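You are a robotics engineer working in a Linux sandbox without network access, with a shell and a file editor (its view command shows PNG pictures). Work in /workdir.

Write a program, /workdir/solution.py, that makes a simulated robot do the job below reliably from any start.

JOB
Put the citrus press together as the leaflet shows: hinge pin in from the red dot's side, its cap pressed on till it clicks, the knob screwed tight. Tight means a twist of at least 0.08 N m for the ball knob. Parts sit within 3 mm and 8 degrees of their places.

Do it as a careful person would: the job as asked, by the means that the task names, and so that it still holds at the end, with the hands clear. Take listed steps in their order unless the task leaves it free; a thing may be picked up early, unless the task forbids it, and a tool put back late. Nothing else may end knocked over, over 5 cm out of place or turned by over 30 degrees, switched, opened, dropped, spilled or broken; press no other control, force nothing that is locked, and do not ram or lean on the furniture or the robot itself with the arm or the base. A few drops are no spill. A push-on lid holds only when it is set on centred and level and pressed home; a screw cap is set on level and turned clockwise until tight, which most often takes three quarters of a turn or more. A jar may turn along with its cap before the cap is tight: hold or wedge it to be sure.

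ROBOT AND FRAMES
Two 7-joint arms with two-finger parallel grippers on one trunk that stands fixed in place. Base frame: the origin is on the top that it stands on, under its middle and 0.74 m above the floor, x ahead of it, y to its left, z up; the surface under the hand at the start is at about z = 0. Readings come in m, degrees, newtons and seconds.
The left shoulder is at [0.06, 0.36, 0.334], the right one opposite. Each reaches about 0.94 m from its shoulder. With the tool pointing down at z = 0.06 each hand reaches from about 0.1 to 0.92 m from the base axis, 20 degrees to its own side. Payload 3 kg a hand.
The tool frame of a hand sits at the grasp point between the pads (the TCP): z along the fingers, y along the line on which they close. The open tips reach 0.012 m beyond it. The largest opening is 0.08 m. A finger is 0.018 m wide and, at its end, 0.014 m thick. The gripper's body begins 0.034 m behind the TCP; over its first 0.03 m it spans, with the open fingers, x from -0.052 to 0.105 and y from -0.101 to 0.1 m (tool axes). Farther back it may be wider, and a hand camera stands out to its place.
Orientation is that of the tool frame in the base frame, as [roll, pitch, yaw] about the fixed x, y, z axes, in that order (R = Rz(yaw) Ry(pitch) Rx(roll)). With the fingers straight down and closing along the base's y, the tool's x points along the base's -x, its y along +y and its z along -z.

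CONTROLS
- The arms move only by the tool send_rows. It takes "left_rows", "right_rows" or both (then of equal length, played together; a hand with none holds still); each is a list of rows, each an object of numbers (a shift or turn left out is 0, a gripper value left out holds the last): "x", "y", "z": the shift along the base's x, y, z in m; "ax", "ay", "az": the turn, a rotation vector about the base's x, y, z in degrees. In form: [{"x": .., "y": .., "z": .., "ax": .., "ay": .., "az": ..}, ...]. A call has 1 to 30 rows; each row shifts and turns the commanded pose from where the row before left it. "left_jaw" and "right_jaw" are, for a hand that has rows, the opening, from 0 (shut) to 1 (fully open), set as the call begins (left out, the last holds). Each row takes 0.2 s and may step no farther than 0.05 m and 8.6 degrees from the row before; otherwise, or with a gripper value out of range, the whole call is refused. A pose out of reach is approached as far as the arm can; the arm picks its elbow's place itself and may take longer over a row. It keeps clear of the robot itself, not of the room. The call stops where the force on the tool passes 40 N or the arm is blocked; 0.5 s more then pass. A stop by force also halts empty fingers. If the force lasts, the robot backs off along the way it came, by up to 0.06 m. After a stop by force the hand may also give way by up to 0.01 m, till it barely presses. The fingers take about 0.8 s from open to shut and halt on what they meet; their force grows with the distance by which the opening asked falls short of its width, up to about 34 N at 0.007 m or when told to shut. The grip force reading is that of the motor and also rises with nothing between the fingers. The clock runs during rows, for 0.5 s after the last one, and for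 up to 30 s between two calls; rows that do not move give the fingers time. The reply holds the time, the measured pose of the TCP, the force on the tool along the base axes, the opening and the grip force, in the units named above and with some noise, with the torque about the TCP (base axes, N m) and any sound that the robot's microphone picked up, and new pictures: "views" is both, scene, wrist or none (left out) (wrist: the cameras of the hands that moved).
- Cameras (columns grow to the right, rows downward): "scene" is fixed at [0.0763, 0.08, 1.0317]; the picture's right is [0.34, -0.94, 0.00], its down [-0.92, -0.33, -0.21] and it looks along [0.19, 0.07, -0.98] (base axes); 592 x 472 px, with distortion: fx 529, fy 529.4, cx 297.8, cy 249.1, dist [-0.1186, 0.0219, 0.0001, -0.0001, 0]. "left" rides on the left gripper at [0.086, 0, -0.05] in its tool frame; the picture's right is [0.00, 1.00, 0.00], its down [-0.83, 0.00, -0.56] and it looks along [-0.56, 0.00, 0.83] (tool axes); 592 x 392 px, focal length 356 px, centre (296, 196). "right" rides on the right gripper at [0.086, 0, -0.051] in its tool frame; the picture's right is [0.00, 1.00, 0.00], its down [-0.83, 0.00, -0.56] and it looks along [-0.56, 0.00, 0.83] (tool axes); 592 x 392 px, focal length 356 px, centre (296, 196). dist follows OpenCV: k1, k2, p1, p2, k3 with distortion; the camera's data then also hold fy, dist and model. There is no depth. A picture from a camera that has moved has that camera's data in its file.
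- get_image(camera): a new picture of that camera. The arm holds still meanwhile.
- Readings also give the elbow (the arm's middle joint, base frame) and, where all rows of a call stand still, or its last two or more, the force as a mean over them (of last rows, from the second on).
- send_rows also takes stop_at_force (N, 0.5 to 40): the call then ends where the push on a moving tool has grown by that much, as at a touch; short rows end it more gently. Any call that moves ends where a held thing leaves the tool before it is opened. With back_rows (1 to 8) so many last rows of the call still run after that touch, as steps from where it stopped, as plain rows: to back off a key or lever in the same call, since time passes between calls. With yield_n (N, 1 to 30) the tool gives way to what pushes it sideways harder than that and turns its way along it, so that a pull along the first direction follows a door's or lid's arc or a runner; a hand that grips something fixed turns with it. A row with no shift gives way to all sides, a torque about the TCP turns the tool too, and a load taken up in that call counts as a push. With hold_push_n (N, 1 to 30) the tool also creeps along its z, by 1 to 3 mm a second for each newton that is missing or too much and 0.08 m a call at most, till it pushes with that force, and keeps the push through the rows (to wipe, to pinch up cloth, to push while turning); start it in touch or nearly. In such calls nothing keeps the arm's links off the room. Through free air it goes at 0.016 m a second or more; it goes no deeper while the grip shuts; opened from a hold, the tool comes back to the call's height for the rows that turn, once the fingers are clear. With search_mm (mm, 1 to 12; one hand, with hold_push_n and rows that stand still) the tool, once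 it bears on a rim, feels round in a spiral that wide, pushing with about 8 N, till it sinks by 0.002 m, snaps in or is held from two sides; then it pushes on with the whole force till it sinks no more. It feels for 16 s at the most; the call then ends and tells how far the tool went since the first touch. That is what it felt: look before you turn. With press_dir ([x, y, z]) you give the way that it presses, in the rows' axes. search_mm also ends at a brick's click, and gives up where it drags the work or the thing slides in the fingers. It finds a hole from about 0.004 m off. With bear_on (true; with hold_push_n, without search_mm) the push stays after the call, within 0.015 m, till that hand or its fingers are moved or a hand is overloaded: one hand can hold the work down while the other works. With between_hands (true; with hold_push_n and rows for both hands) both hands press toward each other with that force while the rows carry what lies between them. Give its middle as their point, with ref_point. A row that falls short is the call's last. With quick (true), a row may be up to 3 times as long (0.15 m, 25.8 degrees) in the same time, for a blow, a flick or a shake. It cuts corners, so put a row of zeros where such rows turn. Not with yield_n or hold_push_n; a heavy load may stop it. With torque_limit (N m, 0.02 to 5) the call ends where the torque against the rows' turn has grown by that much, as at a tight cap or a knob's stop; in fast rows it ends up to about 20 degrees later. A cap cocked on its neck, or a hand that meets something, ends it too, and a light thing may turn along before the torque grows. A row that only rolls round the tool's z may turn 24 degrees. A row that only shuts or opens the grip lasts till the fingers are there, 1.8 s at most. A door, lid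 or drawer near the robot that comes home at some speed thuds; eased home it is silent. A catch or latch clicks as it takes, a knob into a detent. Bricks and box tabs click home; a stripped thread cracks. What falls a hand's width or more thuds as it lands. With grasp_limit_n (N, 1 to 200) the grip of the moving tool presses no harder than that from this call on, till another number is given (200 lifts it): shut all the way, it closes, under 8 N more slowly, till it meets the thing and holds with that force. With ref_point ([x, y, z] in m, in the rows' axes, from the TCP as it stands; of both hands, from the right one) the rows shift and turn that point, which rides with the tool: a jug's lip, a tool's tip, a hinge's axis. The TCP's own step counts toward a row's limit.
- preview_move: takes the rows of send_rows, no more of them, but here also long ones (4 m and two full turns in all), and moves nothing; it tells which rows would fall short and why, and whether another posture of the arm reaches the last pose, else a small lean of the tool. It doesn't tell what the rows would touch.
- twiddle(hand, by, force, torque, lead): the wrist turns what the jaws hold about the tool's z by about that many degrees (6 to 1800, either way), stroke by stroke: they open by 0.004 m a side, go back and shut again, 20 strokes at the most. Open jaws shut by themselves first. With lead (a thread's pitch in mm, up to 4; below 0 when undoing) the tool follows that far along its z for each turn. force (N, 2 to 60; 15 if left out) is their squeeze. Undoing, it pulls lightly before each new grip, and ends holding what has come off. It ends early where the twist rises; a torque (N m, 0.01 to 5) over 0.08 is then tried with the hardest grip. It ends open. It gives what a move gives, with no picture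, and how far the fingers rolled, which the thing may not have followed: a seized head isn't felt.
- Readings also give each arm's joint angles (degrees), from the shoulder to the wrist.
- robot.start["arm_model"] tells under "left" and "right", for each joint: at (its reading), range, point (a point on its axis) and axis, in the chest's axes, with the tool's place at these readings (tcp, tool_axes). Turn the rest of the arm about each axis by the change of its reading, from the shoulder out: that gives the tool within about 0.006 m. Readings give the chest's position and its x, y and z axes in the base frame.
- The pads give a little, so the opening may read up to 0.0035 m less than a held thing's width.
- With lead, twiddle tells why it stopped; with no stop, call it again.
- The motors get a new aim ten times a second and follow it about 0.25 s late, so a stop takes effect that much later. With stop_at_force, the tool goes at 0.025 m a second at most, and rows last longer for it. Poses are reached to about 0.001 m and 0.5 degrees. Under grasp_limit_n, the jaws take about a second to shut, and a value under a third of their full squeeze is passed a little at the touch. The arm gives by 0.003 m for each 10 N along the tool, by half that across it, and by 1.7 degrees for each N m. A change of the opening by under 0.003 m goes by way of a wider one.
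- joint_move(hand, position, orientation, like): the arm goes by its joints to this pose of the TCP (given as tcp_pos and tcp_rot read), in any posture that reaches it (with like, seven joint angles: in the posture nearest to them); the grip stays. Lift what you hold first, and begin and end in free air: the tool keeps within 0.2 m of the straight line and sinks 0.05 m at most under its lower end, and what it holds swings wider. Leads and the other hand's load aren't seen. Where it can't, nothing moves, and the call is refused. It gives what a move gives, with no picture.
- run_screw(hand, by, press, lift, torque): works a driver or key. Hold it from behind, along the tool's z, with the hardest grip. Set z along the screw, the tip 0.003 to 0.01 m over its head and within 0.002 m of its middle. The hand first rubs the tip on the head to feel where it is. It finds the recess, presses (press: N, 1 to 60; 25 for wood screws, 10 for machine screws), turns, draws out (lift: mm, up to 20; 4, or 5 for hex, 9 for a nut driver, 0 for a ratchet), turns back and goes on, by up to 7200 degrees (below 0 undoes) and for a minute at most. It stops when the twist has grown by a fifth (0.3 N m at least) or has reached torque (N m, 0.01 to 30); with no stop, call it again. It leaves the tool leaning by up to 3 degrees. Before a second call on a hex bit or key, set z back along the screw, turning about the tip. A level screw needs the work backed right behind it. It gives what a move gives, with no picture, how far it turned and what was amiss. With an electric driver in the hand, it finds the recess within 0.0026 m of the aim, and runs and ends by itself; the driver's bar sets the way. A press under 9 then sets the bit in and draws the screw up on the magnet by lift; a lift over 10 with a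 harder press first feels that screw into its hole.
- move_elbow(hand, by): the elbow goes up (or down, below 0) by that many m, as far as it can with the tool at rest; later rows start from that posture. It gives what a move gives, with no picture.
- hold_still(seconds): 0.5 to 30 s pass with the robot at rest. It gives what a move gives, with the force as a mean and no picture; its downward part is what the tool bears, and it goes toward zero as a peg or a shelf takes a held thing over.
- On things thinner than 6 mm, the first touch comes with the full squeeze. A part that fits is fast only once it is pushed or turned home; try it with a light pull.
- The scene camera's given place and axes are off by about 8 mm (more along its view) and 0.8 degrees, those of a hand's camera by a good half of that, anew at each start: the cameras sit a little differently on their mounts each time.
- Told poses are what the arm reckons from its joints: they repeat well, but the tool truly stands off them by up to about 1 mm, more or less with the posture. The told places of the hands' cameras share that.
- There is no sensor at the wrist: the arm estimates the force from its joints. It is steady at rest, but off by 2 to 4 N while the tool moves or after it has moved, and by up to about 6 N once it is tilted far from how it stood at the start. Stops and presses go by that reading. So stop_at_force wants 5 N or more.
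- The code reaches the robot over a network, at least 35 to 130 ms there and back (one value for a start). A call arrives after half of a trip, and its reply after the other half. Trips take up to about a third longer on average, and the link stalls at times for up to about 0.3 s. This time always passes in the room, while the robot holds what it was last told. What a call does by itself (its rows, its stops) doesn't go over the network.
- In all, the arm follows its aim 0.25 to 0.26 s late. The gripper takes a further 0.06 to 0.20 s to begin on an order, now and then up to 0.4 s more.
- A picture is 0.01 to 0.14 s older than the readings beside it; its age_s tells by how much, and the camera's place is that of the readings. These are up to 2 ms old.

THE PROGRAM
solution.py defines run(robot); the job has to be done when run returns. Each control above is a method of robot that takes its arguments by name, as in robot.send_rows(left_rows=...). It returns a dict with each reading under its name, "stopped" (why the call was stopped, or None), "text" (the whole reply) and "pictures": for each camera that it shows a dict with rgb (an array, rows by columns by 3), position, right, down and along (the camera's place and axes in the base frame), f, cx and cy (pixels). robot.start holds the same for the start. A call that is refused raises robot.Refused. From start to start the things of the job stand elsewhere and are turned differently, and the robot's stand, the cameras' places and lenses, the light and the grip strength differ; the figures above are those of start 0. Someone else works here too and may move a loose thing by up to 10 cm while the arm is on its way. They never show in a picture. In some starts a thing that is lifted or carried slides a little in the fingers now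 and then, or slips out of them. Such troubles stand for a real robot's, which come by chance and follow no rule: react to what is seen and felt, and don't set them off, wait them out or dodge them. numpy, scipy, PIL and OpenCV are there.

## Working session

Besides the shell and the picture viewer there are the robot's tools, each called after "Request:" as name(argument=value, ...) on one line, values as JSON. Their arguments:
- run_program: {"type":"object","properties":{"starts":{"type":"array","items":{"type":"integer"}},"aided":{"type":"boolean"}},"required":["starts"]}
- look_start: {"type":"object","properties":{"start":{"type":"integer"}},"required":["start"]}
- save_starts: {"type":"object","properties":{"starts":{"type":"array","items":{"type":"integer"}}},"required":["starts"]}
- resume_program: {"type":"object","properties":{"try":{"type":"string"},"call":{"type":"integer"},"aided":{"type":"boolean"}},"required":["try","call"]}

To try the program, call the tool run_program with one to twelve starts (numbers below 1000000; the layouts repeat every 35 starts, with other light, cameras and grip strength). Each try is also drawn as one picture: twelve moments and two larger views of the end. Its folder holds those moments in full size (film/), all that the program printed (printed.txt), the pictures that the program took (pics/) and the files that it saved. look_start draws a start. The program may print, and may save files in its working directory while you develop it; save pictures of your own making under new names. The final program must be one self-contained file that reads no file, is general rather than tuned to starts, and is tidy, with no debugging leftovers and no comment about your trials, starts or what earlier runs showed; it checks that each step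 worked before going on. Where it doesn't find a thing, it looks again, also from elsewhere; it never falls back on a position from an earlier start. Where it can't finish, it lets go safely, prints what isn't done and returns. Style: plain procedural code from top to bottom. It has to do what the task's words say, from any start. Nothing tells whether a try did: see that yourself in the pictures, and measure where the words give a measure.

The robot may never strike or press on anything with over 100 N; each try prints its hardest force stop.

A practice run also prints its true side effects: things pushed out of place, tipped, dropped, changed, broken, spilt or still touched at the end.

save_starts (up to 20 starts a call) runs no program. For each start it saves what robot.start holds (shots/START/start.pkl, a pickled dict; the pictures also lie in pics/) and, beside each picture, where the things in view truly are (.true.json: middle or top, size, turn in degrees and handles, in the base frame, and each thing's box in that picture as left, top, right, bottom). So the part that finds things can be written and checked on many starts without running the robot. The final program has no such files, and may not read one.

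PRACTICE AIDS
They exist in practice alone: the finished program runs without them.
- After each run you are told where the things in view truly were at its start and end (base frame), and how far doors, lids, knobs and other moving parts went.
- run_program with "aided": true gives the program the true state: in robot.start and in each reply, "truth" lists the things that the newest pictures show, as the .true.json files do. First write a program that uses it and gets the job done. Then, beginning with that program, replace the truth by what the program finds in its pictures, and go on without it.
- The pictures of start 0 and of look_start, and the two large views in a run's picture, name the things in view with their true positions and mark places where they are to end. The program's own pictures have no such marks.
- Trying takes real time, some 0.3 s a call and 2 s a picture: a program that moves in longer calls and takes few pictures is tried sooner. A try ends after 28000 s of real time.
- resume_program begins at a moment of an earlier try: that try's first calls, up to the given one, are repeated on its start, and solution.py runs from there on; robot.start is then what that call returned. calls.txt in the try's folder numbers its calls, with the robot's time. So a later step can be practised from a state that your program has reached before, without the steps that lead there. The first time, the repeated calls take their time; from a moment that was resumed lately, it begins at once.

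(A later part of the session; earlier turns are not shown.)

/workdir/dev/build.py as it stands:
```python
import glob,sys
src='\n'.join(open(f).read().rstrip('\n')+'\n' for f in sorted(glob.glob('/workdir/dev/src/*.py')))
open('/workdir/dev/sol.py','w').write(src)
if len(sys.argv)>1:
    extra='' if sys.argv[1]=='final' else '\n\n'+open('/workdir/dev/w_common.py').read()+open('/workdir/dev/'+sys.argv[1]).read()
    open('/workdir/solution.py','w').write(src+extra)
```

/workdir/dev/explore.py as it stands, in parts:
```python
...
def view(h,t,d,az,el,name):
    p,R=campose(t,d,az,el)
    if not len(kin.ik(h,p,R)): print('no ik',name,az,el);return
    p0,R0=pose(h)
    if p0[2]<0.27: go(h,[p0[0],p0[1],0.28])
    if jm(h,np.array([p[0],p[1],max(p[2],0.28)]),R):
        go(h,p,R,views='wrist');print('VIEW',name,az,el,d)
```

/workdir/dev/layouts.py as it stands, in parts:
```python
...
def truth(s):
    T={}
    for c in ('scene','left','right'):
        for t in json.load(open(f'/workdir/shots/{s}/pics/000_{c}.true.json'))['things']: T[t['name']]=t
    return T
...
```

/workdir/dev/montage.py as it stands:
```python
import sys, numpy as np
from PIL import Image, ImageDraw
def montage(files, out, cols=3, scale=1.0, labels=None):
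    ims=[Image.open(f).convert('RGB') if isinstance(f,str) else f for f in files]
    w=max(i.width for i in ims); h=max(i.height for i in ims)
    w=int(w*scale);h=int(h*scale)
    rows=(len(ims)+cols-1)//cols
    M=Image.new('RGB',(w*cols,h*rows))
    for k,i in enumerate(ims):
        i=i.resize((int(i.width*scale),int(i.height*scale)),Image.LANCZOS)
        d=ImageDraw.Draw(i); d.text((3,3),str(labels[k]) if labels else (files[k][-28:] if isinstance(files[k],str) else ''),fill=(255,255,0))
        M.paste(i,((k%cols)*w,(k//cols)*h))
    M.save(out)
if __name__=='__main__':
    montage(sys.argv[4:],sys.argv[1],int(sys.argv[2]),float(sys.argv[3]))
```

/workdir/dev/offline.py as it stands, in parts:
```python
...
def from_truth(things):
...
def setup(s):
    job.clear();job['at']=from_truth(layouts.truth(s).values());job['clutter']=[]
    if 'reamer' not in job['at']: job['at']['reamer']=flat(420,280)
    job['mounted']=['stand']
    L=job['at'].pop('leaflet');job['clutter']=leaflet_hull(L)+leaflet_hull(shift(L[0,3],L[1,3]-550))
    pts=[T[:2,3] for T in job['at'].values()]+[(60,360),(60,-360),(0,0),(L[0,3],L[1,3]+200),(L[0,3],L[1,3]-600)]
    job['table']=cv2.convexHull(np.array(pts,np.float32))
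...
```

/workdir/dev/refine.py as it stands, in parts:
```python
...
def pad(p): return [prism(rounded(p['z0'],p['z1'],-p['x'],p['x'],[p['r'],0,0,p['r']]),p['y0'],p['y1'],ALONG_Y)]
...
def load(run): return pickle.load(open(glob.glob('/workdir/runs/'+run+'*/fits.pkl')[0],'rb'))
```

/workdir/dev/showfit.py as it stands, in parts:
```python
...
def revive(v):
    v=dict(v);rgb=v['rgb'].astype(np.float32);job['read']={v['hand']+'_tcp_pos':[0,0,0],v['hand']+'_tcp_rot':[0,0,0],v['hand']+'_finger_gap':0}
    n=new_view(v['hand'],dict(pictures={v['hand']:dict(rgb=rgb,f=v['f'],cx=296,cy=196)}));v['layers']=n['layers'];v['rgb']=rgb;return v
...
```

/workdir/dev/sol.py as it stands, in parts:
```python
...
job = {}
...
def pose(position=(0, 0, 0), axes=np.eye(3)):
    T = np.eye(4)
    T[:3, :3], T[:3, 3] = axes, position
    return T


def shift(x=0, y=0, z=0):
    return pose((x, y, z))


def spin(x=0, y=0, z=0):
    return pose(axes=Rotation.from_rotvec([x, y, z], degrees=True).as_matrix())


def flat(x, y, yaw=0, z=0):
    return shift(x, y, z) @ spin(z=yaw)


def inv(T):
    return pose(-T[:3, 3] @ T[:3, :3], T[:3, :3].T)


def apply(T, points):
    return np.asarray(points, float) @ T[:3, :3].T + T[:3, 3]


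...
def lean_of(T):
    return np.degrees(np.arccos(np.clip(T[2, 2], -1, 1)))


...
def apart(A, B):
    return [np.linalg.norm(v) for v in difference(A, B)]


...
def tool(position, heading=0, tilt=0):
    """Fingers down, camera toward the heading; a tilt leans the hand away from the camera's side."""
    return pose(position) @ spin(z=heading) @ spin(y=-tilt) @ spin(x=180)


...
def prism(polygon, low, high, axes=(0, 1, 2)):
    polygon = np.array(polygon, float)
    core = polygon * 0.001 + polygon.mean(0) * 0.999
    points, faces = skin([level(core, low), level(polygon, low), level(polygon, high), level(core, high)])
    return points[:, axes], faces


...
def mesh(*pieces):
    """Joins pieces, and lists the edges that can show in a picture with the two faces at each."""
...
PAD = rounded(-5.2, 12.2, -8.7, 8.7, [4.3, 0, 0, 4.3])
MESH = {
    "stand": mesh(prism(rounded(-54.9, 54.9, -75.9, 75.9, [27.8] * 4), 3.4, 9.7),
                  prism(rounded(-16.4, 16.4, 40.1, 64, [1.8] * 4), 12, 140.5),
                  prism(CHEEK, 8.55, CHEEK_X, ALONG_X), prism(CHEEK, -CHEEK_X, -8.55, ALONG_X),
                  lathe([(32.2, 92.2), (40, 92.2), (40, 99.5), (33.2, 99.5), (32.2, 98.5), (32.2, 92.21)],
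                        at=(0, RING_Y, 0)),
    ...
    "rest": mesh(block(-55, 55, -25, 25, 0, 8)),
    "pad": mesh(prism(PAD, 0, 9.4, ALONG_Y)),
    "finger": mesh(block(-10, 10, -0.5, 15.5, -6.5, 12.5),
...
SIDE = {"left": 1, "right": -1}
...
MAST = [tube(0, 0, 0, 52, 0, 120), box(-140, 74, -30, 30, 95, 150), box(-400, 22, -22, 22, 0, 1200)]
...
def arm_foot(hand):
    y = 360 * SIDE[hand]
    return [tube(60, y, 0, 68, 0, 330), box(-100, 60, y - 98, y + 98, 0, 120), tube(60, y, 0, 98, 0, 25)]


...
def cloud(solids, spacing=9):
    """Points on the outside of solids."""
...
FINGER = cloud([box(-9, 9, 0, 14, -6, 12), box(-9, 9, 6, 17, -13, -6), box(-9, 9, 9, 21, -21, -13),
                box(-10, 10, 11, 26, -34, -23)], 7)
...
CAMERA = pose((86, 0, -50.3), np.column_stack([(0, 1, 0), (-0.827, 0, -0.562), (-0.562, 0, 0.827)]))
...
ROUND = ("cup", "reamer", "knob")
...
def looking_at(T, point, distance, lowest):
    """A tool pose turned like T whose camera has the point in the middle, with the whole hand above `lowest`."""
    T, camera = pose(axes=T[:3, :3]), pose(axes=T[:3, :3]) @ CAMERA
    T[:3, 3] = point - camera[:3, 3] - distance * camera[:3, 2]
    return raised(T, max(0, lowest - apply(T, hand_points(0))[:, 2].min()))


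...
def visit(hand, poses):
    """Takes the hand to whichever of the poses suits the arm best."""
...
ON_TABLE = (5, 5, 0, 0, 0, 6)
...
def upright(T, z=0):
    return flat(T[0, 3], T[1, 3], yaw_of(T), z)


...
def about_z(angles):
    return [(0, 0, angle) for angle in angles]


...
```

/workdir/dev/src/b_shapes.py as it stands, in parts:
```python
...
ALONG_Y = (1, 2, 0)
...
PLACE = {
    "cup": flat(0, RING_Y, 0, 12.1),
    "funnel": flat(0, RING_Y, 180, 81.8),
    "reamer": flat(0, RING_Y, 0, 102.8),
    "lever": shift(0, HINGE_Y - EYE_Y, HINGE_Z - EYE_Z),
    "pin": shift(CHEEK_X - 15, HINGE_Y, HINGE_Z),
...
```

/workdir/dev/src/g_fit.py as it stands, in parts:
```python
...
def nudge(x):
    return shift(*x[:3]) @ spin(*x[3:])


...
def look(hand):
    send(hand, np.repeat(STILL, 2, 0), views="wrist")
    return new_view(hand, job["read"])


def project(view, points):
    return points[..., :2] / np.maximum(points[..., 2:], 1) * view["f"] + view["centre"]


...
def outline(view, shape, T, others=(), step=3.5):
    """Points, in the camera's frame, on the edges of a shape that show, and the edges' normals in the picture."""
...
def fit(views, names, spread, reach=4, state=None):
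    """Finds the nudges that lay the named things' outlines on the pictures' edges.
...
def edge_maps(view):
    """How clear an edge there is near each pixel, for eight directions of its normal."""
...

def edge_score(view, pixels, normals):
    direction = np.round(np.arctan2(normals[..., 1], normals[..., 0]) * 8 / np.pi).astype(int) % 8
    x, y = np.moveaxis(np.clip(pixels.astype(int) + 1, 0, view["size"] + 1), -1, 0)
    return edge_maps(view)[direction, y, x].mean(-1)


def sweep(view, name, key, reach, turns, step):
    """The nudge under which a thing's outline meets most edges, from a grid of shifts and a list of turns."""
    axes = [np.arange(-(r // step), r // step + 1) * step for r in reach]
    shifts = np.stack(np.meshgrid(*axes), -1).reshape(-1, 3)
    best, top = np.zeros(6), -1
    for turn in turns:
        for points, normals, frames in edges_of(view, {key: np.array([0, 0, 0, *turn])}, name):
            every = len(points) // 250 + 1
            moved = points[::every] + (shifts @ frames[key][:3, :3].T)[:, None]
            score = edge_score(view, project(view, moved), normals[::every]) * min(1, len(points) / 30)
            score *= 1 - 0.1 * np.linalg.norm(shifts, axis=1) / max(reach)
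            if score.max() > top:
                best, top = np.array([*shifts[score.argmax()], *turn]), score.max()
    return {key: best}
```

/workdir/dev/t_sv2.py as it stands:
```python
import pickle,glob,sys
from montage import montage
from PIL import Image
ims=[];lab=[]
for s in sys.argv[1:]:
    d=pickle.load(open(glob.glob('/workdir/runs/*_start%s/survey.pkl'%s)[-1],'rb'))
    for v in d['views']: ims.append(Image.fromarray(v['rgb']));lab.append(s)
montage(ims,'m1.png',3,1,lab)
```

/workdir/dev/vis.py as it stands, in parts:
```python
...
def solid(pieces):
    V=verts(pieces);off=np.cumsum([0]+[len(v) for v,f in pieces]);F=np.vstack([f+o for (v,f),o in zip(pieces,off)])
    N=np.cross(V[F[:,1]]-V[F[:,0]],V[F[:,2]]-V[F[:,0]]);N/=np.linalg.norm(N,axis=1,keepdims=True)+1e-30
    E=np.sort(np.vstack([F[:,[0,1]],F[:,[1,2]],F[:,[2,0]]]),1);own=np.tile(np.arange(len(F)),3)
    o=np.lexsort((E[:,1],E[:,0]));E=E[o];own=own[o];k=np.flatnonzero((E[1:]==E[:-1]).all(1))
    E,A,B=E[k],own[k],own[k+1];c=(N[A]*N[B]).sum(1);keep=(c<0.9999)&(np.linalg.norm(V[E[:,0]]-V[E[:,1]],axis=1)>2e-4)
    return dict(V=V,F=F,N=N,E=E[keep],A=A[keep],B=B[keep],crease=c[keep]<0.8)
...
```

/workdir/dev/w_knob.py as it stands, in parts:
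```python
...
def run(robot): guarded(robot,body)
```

```bash
cd /workdir/dev; python3 - <<'E'
import re
p='src/b_shapes.py';s=open(p).read()
s=s.replace('''    "pad": mesh(prism(PAD''','''    "leaflet": mesh(prism([(0, 0), (152, 264), (150, 265), (-2, 1)], -210, 210, (0, 2, 1))),
    "pad": mesh(prism(PAD''')
open(p,'w').write(s)
E
python3 - <<'E'
import sys;sys.path.insert(0,'/workdir/dev')
import subprocess;subprocess.run(['python3','/workdir/dev/build.py'])
from sol import *
m=MESH['leaflet'];print(m['points'].round(1)[4:12]);c=m['points'].mean(0);print(np.sign(((m['points'][m['faces']].mean(1)-c)*m['normals']).sum(1)))
m=MESH['rest'];c=m['points'].mean(0);print(np.sign(((m['points'][m['faces']].mean(1)-c)*m['normals']).sum(1)))
E
python3 t_sv2.py 2 4 33
```

```text
[[   0. -210.    0.]
 [ 152. -210.  264.]
 [ 150. -210.  265.]
 [  -2. -210.    1.]
 [   0.  210.    0.]
 [ 152.  210.  264.]
 [ 150.  210.  265.]
 [  -2.  210.    1.]]
[-1. -1. -1. -1. -1. -1. -1. -1. -1. -1. -1. -1. -1. -1. -1. -1. -1. -1.
 -1. -1. -1. -1. -1. -1.]
[1. 1. 1. 1. 1. 1. 1. 1. 1. 1. 1. 1. 1. 1. 1. 1. 1. 1. 1. 1. 1. 1. 1. 1.]
```

View /workdir/dev/m1.png

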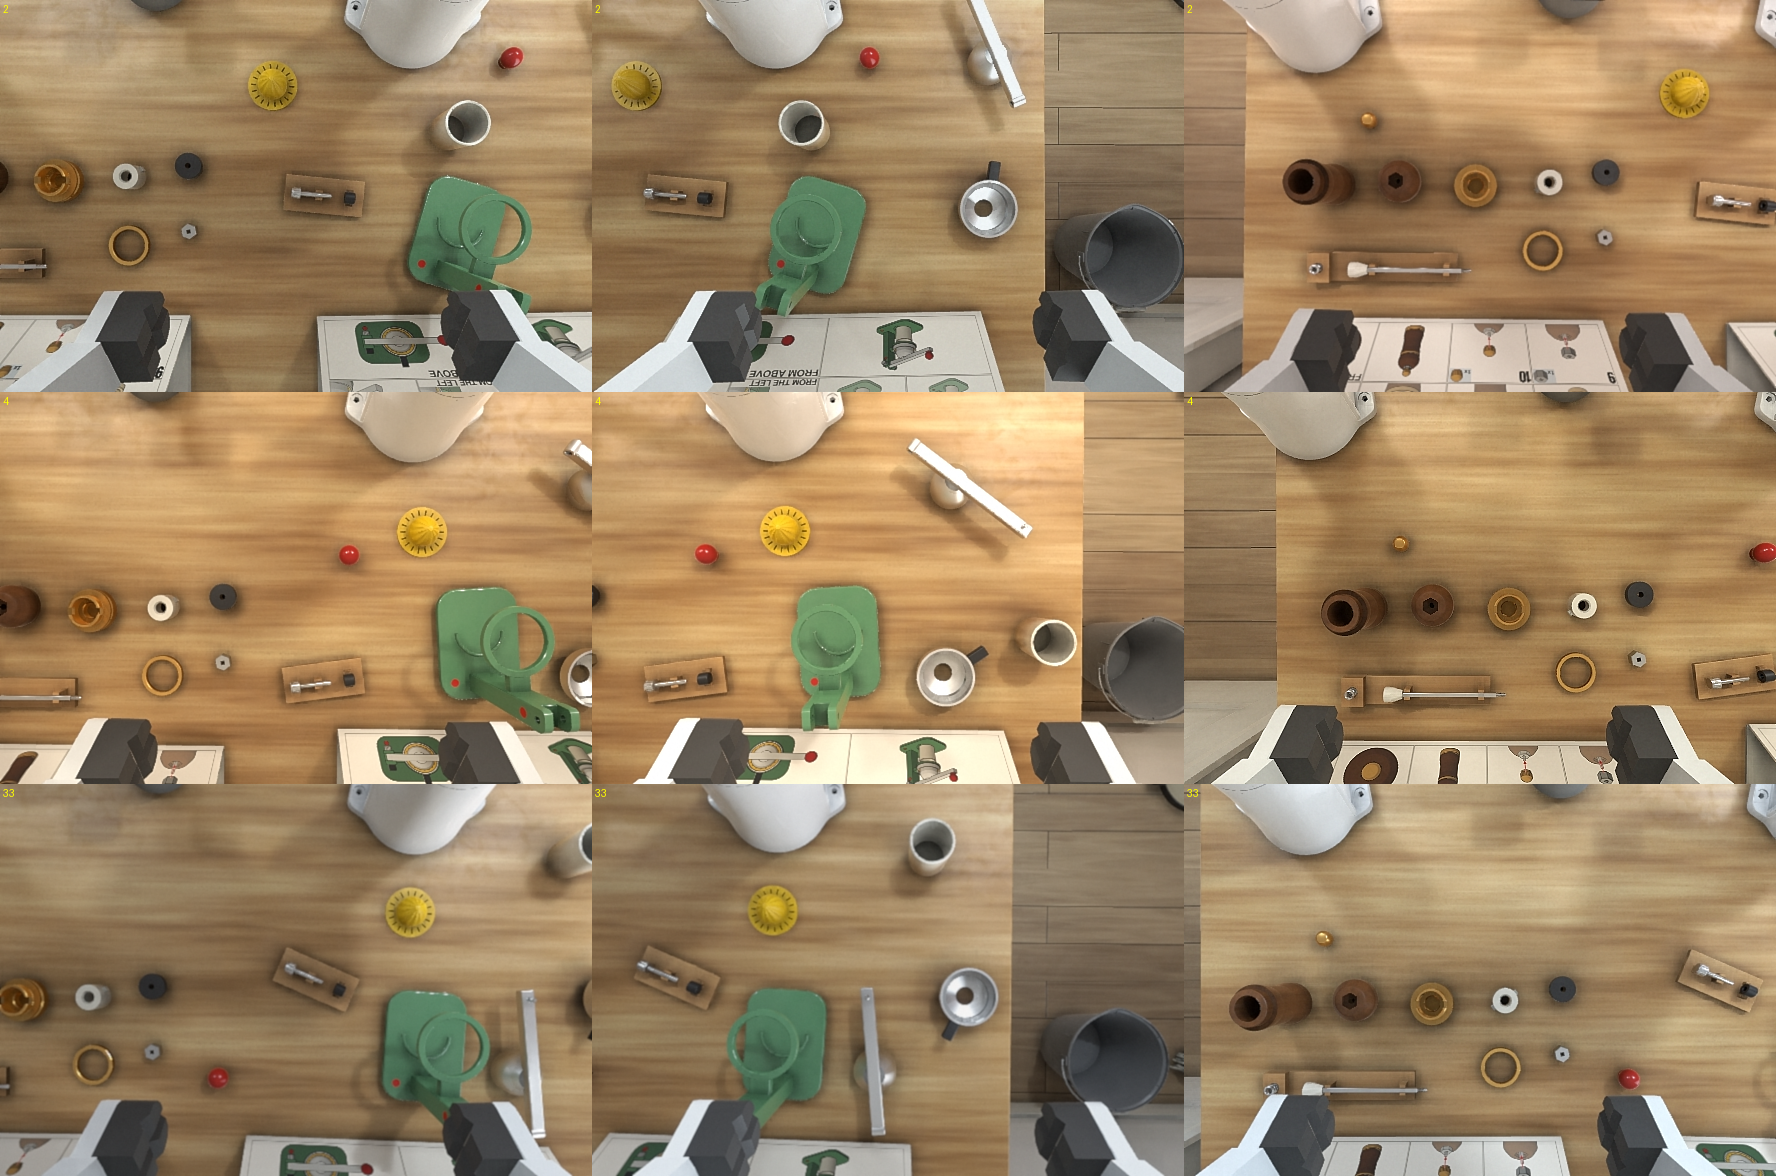

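```bash
cd /workdir/dev; python3 - <<'E'
p='src/b_shapes.py';s=open(p).read()
s=s.replace('prism([(0, 0), (152, 264), (150, 265), (-2, 1)], -210, 210, (0, 2, 1))','prism([(0, 0), (264, 152), (264, 152.1), (0, 0.1)], -210, 210, ALONG_Y)')
open(p,'w').write(s)
p='src/g_fit.py';s=open(p).read()
s=s.replace('''def edge_score(view, pixels, normals):
    direction = np.round(np.arctan2(normals[..., 1], normals[..., 0]) * 8 / np.pi).astype(int) % 8
    x, y = np.moveaxis(np.clip(pixels.astype(int) + 1, 0, view["size"] + 1), -1, 0)
    return edge_maps(view)[direction, y, x].mean(-1)
''','''def edge_score(maps, pixels, normals):
    direction = np.round(np.arctan2(normals[..., 1], normals[..., 0]) * 8 / np.pi).astype(int) % 8
    x, y = [np.clip(pixels[..., i].astype(int) + 1, 0, maps.shape[2 - i] - 1) for i in (0, 1)]
    return maps[direction, y, x].mean(-1)
''').replace('edge_score(view, project(view, moved)','edge_score(edge_maps(view), project(view, moved)')
open(p,'w').write(s)
E
cat > src/i_find.py <<'E'

# ---------------------------------------------------------------- finding things on the table

WOOD = np.array([0.62, 0.49, 0.34], np.float32)
COLOUR = {"leaflet": "pale", "stand": "green", "lever": "pale", "funnel": "metal", "cup": "pale", "reamer": "yellow",
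          "knob": "red", "rest": "any", "pin": "pale", "cap": "dark"}
ON_REST = {"pin": shift(17.6, 0, 19.8), "cap": shift(-34, 0, 19.8)}


def colours(view):
    """Masks of the things' colours. The wood of the table tells the colour of the light."""
    if "colours" not in view:
        rgb = cv2.GaussianBlur(view["rgb"], (0, 0), 0.7) / 255
        hue, fullness, _ = cv2.split(cv2.cvtColor(rgb, cv2.COLOR_RGB2HSV))
        wooden = (hue > 15) & (hue < 50) & (fullness > 0.33)
        if wooden.mean() > 0.05:
            rgb *= WOOD / np.median(rgb[wooden], 0)
        hue, fullness, value = cv2.split(cv2.cvtColor(rgb, cv2.COLOR_RGB2HSV))
        green = (hue > 85) & (hue < 175) & (fullness > 0.16)
        pale, dark = (fullness < 0.29) & (value > 0.33) & ~green, (value < 0.3) & (fullness < 0.5) & ~green
        view["colours"] = dict(green=green, pale=pale, dark=dark, metal=pale | dark, any=hue > -1,
                               yellow=(hue > 38) & (hue < 60) & (fullness > 0.66),
                               red=((hue < 11) | (hue > 340)) & (fullness > 0.55))
    return view["colours"]


def camera_of(view):
    """Takes points from the base frame to the camera's."""
    return job["eye"][view["hand"]] @ inv(view["tool"])


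def widen(mask, by):
    return cv2.dilate(mask.astype(np.uint8), cv2.getStructuringElement(cv2.MORPH_ELLIPSE, (2 * by + 1,) * 2)) > 0


def cover(view, solids):
    """The pixels that the robot and the given solids cover."""
    mask = np.zeros(view["size"][::-1], np.uint8)
    finger = apply(view["tool"], FINGER * [1.2, 1.2, 1] + [0, view["gap"] / 2 - 2, 0])
    mirror = view["tool"] @ spin(z=180) @ inv(view["tool"])
    solids = solids + MAST + arm_foot("left") + arm_foot("right")
    for points in [finger, apply(mirror, finger)] + [cloud([solid], solid[1].max() / 4) for solid in solids]:
        points = apply(camera_of(view), points)
        points = points[points[:, 2] > 25]
        if len(points) > 2:
            cv2.fillConvexPoly(mask, cv2.convexHull(project(view, points).astype(np.int32)), 1)
    return mask > 0


def on_table(view, pixels, height=0):
    eye = inv(camera_of(view))
    rays = np.column_stack([(pixels - view["centre"]) / view["f"], np.ones(len(pixels))]) @ eye[:3, :3].T
    return eye[:3, 3] + rays * (height - eye[2, 3]) / np.minimum(rays[:, 2:], -0.05)


def painted_edges(view, name, covered):
    """The edge maps, less all edges that are covered or do not touch the thing's colour."""
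    return edge_maps(view) * np.pad(widen(colours(view)[COLOUR[name]], 3) & ~covered, 1)


def likeness(view, name, T, maps):
    """How much of a thing's outline shows at a pose. What is outside the picture counts as missing."""
    wide = dict(view, centre=view["centre"] + 300, size=view["size"] + 600) if name != "leaflet" else view
    others = [(MESH[part], camera_of(view) @ T @ PLACE[part]) for part in job["mounted"][1:] if name == "stand"]
    points, normals = outline(wide, MESH[name], camera_of(view) @ T, others, 2)
    return edge_score(maps, project(view, points), normals) if len(points) > 8 else 0


def guesses(view, name, lying, covered, count=4):
    """The poses on the table at which a thing's outline meets most edges of its colour."""
    shape, camera, maps = MESH[name], camera_of(view), painted_edges(view, name, covered)
    body = apply(lying, shape["points"])
    radius, top = np.hypot(body[:, 0], body[:, 1]).max(), 0 if name in ("stand", "leaflet") else body[:, 2].max()
    scale = view["f"] / (inv(camera)[2, 3] - top)
    near = widen(colours(view)[COLOUR[name]] & ~covered, int(scale * (30 if name in ("cup", "stand") else 8)))
    spots = on_table(view, 2.0 * np.argwhere((near & ~covered)[::2, ::2])[:, ::-1], top) * [1, 1, 0]
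    yaws = np.arange(0, 180 if name == "rest" else 360, np.degrees(4 / scale / radius))
    if name == "leaflet":
        spots, yaws = spots[(spots[:, 0] > 400) & (spots[:, 0] < 620)], np.arange(-12, 12.1, 1.5)
    elif name in ROUND and lean_of(lying) % 179 < 1:
        yaws = [0]
    if not len(spots):
        return []
    middle = on_table(view, view["centre"][None])[0] + [150 * (name == "leaflet"), 0, 0]
    steps = ((spots - middle) @ camera[:3, :3].T).astype(np.float32)[:, None]
    best, best_yaw = np.zeros(len(spots)), np.zeros(len(spots))
    for yaw in yaws:
        points, normals = outline(view, shape, camera @ flat(*middle[:2], yaw) @ lying, step=2)
        chosen = np.arange(len(spots))
        for many in (16, 150) if len(points) else ():
            some = np.linspace(0, len(points) - 1, many).astype(int)
            score = edge_score(maps, project(view, points[some] + steps[chosen]), normals[some])
            order = np.argsort(-score)[:400]
            chosen, score = chosen[order], score[order]
            better = (score > best[chosen]) & (many > 16)
            best[chosen[better]], best_yaw[chosen[better]] = score[better], yaw
    found = []
    while len(found) < count and best.max() > max(0.15, 0.6 * (found[0][0] if found else 0)):
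        i = best.argmax()
        found.append((best[i], flat(*spots[i, :2], best_yaw[i]) @ lying))
        best[np.linalg.norm(spots - spots[i], axis=1) < 12] = 0
    return [T for _, T in found]


def polish(view, name, T, covered):
    """Fits a thing from a guess, also turned end for end, and gives its likeness and its pose."""
    found, maps = [], painted_edges(view, name, covered)
    for turn in (0, 180) if name in ("lever", "pin") else (0,):
        base = upright(T) @ spin(z=turn)
        bare = dict(view, things=[(name, [camera_of(view) @ base, name, inv(upright(T)) @ T])])
        state = sweep(bare, name, name, (9, 9, 0), about_z([0]), 1.5)
        state, _ = fit([bare], [name], {name: np.array(ON_TABLE) * 2}, 3, state)
        fitted = base @ nudge(state[name]) @ inv(upright(T)) @ T
        found.append((likeness(view, name, fitted, maps), fitted))
    return max(found, key=lambda each: each[0])


def look_down(hand, x, y, height):
    poses = [(looking_at(tool((0, 0, 0), heading, 34), (x, y, 0), height, 0), abs(heading - 180) / 20)
             for heading in range(90, 271, 15)]
    return [look(hand)] if visit(hand, poses) else []
E
cat > t_det.py <<'E'
import pickle,glob,time,sys
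from offline import *
from showfit import revive
def views_of(f):
    d=pickle.load(open(f,'rb'));return d['layout'],[revive(v) for v in d['views']]
if __name__=='__main__':
  for f in sorted(glob.glob('/workdir/runs/012*/survey.pkl')+glob.glob('/workdir/runs/008_start0/survey.pkl'))[int(sys.argv[1]):int(sys.argv[2])]:
    s,views=views_of(f);setup(s);true=dict(job['at']);true['leaflet']=from_truth(layouts.truth(s).values())['leaflet'];job['eye']={h:inv(CAMERA) for h in SIDE};out=[]
    for n in COLOUR:
        if n in('pin','cap'): continue
        t0=time.time();good=[0];bad=[0]
        for v in views:
            cov=cover(v,[] if n=='leaflet' else job['clutter'])
            for T in guesses(v,n,np.eye(4),cov):
                l,T=polish(v,n,T,cov);d,a=apart(T,true[n]);a=0 if n in ROUND else min(a,180-a) if n=='rest' else a
                if n=='leaflet' and 400<true[n][1,3]-T[1,3]<700: continue
                (good if d<20 and a<8 else bad).append(l)
        out.append('%s %.2f/%.2f %.0fs'%(n[:3],max(good),max(bad),time.time()-t0))
    print('%2d'%s,' | '.join(out),flush=True)
E
python3 build.py; (python3 t_det.py 0 7 > o1.txt 2>&1 &) ; python3 t_det.py 7 13; sleep 20; cat o1.txt
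```

```text
28 lea 0.50/0.55 1s | sta 0.65/0.35 12s | lev 0.71/0.57 5s | fun 0.73/0.35 17s | cup 0.78/0.46 0s | rea 0.82/0.00 0s | kno 0.95/0.00 0s | res 0.68/0.71 6s
33 lea 0.54/0.49 1s | sta 0.50/0.38 8s | lev 0.70/0.54 6s | fun 0.70/0.34 8s | cup 0.67/0.47 1s | rea 0.75/0.00 0s | kno 0.95/0.00 0s | res 0.71/0.56 9s
 4 lea 0.63/0.48 1s | sta 0.59/0.40 7s | lev 0.63/0.50 8s | fun 0.74/0.41 6s | cup 0.71/0.49 0s | rea 0.76/0.00 0s | kno 0.95/0.00 0s | res 0.66/0.64 10s
 5 lea 0.68/0.46 1s | sta 0.60/0.41 8s | lev 0.66/0.58 10s | fun 0.69/0.46 9s | cup 0.00/0.44 1s | rea 0.79/0.00 0s | kno 0.94/0.00 0s | res 0.73/0.53 9s
 6 lea 0.53/0.37 1s | sta 0.66/0.37 7s | lev 0.71/0.56 9s | fun 0.69/0.36 12s | cup 0.70/0.51 0s | rea 0.75/0.00 0s | kno 0.93/0.00 0s | res 0.70/0.51 5s
 9 lea 0.46/0.56 1s | sta 0.48/0.32 11s | lev 0.72/0.56 5s | fun 0.71/0.36 11s | cup 0.69/0.49 0s | rea 0.82/0.00 0s | kno 0.93/0.00 0s | res 0.63/0.58 6s
 0 lea 0.55/0.42 1s | sta 0.62/0.32 11s | lev 0.66/0.59 6s | fun 0.78/0.35 17s | cup 0.72/0.57 0s | rea 0.82/0.00 0s | kno 0.96/0.02 0s | res 0.82/0.52 7s
 1 lea 0.66/0.55 2s | sta 0.62/0.28 11s | lev 0.69/0.53 7s | fun 0.74/0.18 10s | cup 0.52/0.52 0s | rea 0.68/0.00 0s | kno 0.94/0.00 0s | res 0.67/0.57 8s
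12 lea 0.55/0.57 1s | sta 0.71/0.38 8s | lev 0.71/0.56 7s | fun 0.67/0.38 9s | cup 0.81/0.43 0s | rea 0.81/0.00 0s | kno 0.95/0.00 0s | res 0.72/0.63 10s
15 lea 0.57/0.54 1s | sta 0.65/0.32 7s | lev 0.75/0.57 9s | fun 0.71/0.36 8s | cup 0.78/0.49 0s | rea 0.83/0.00 0s | kno 0.95/0.00 0s | res 0.71/0.69 9s
 2 lea 0.57/0.44 1s | sta 0.61/0.39 6s | lev 0.47/0.44 6s | fun 0.76/0.36 9s | cup 0.82/0.53 0s | rea 0.00/0.76 0s | kno 0.94/0.00 0s | res 0.74/0.64 4s
22 lea 0.52/0.43 1s | sta 0.46/0.33 8s | lev 0.62/0.50 4s | fun 0.79/0.42 11s | cup 0.85/0.20 0s | rea 0.79/0.00 0s | kno 0.95/0.00 0s | res 0.66/0.69 6s
24 lea 0.55/0.65 1s | sta 0.46/0.30 2s | lev 0.58/0.51 4s | fun 0.70/0.37 3s | cup 0.80/0.48 0s | rea 0.81/0.00 0s | kno 0.94/0.00 0s | res 0.70/0.55 6s
```

```bash
cd /workdir/dev; cat > t_det2.py <<'E'
from t_det import *
from montage import montage
from PIL import Image
ims=[];lab=[]
def drawT(im,v,n,T,c):
    P,N=outline(v,MESH[n],camera_of(v)@T)
    for u in project(v,P): cv2.circle(im,tuple(np.round(u*16).astype(int)),10,c,-1,cv2.LINE_AA,4)
for s in sys.argv[1:]:
    s,views=views_of(glob.glob('/workdir/runs/*_start%s/survey.pkl'%s)[-1]);setup(s);job['eye']={h:inv(CAMERA) for h in SIDE}
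    for v in views:
        im=v['rgb'].astype(np.uint8);C=colours(v)
        for n,c in(('leaflet',(255,0,0)),('lever',(0,0,255)),('rest',(255,0,255)),('cup',(0,255,255))):
            cov=cover(v,[] if n=='leaflet' else job['clutter'])
            for T in guesses(v,n,np.eye(4),cov):
                l,T=polish(v,n,T,cov)
                if l>.42:
                    drawT(im,v,n,T,c);u=project(v,apply(camera_of(v),T[:3,3]));cv2.putText(im,'%.2f'%l,tuple(u.astype(int)+np.random.randint(-20,20,2)),0,.45,c,1)
        ims.append(Image.fromarray(im));lab.append(s)
    for v in views if s==int(sys.argv[1]) else []:
        C=colours(v);im=np.zeros((392,592,3),np.uint8)+np.uint8([120,90,60])
        for k,c in(('pale',(255,255,255)),('dark',(0,0,0)),('green',(0,255,0)),('yellow',(255,255,0)),('red',(255,0,0))): im[C[k]]=c
        cov=cover(v,job['clutter']);im[cov]=im[cov]//2+np.uint8([0,0,100]);ims.append(Image.fromarray(im));lab.append(s)
montage(ims,'m1.png',3,1,lab)
E
python3 t_det2.py 22 24
```

```text
(no output)
```

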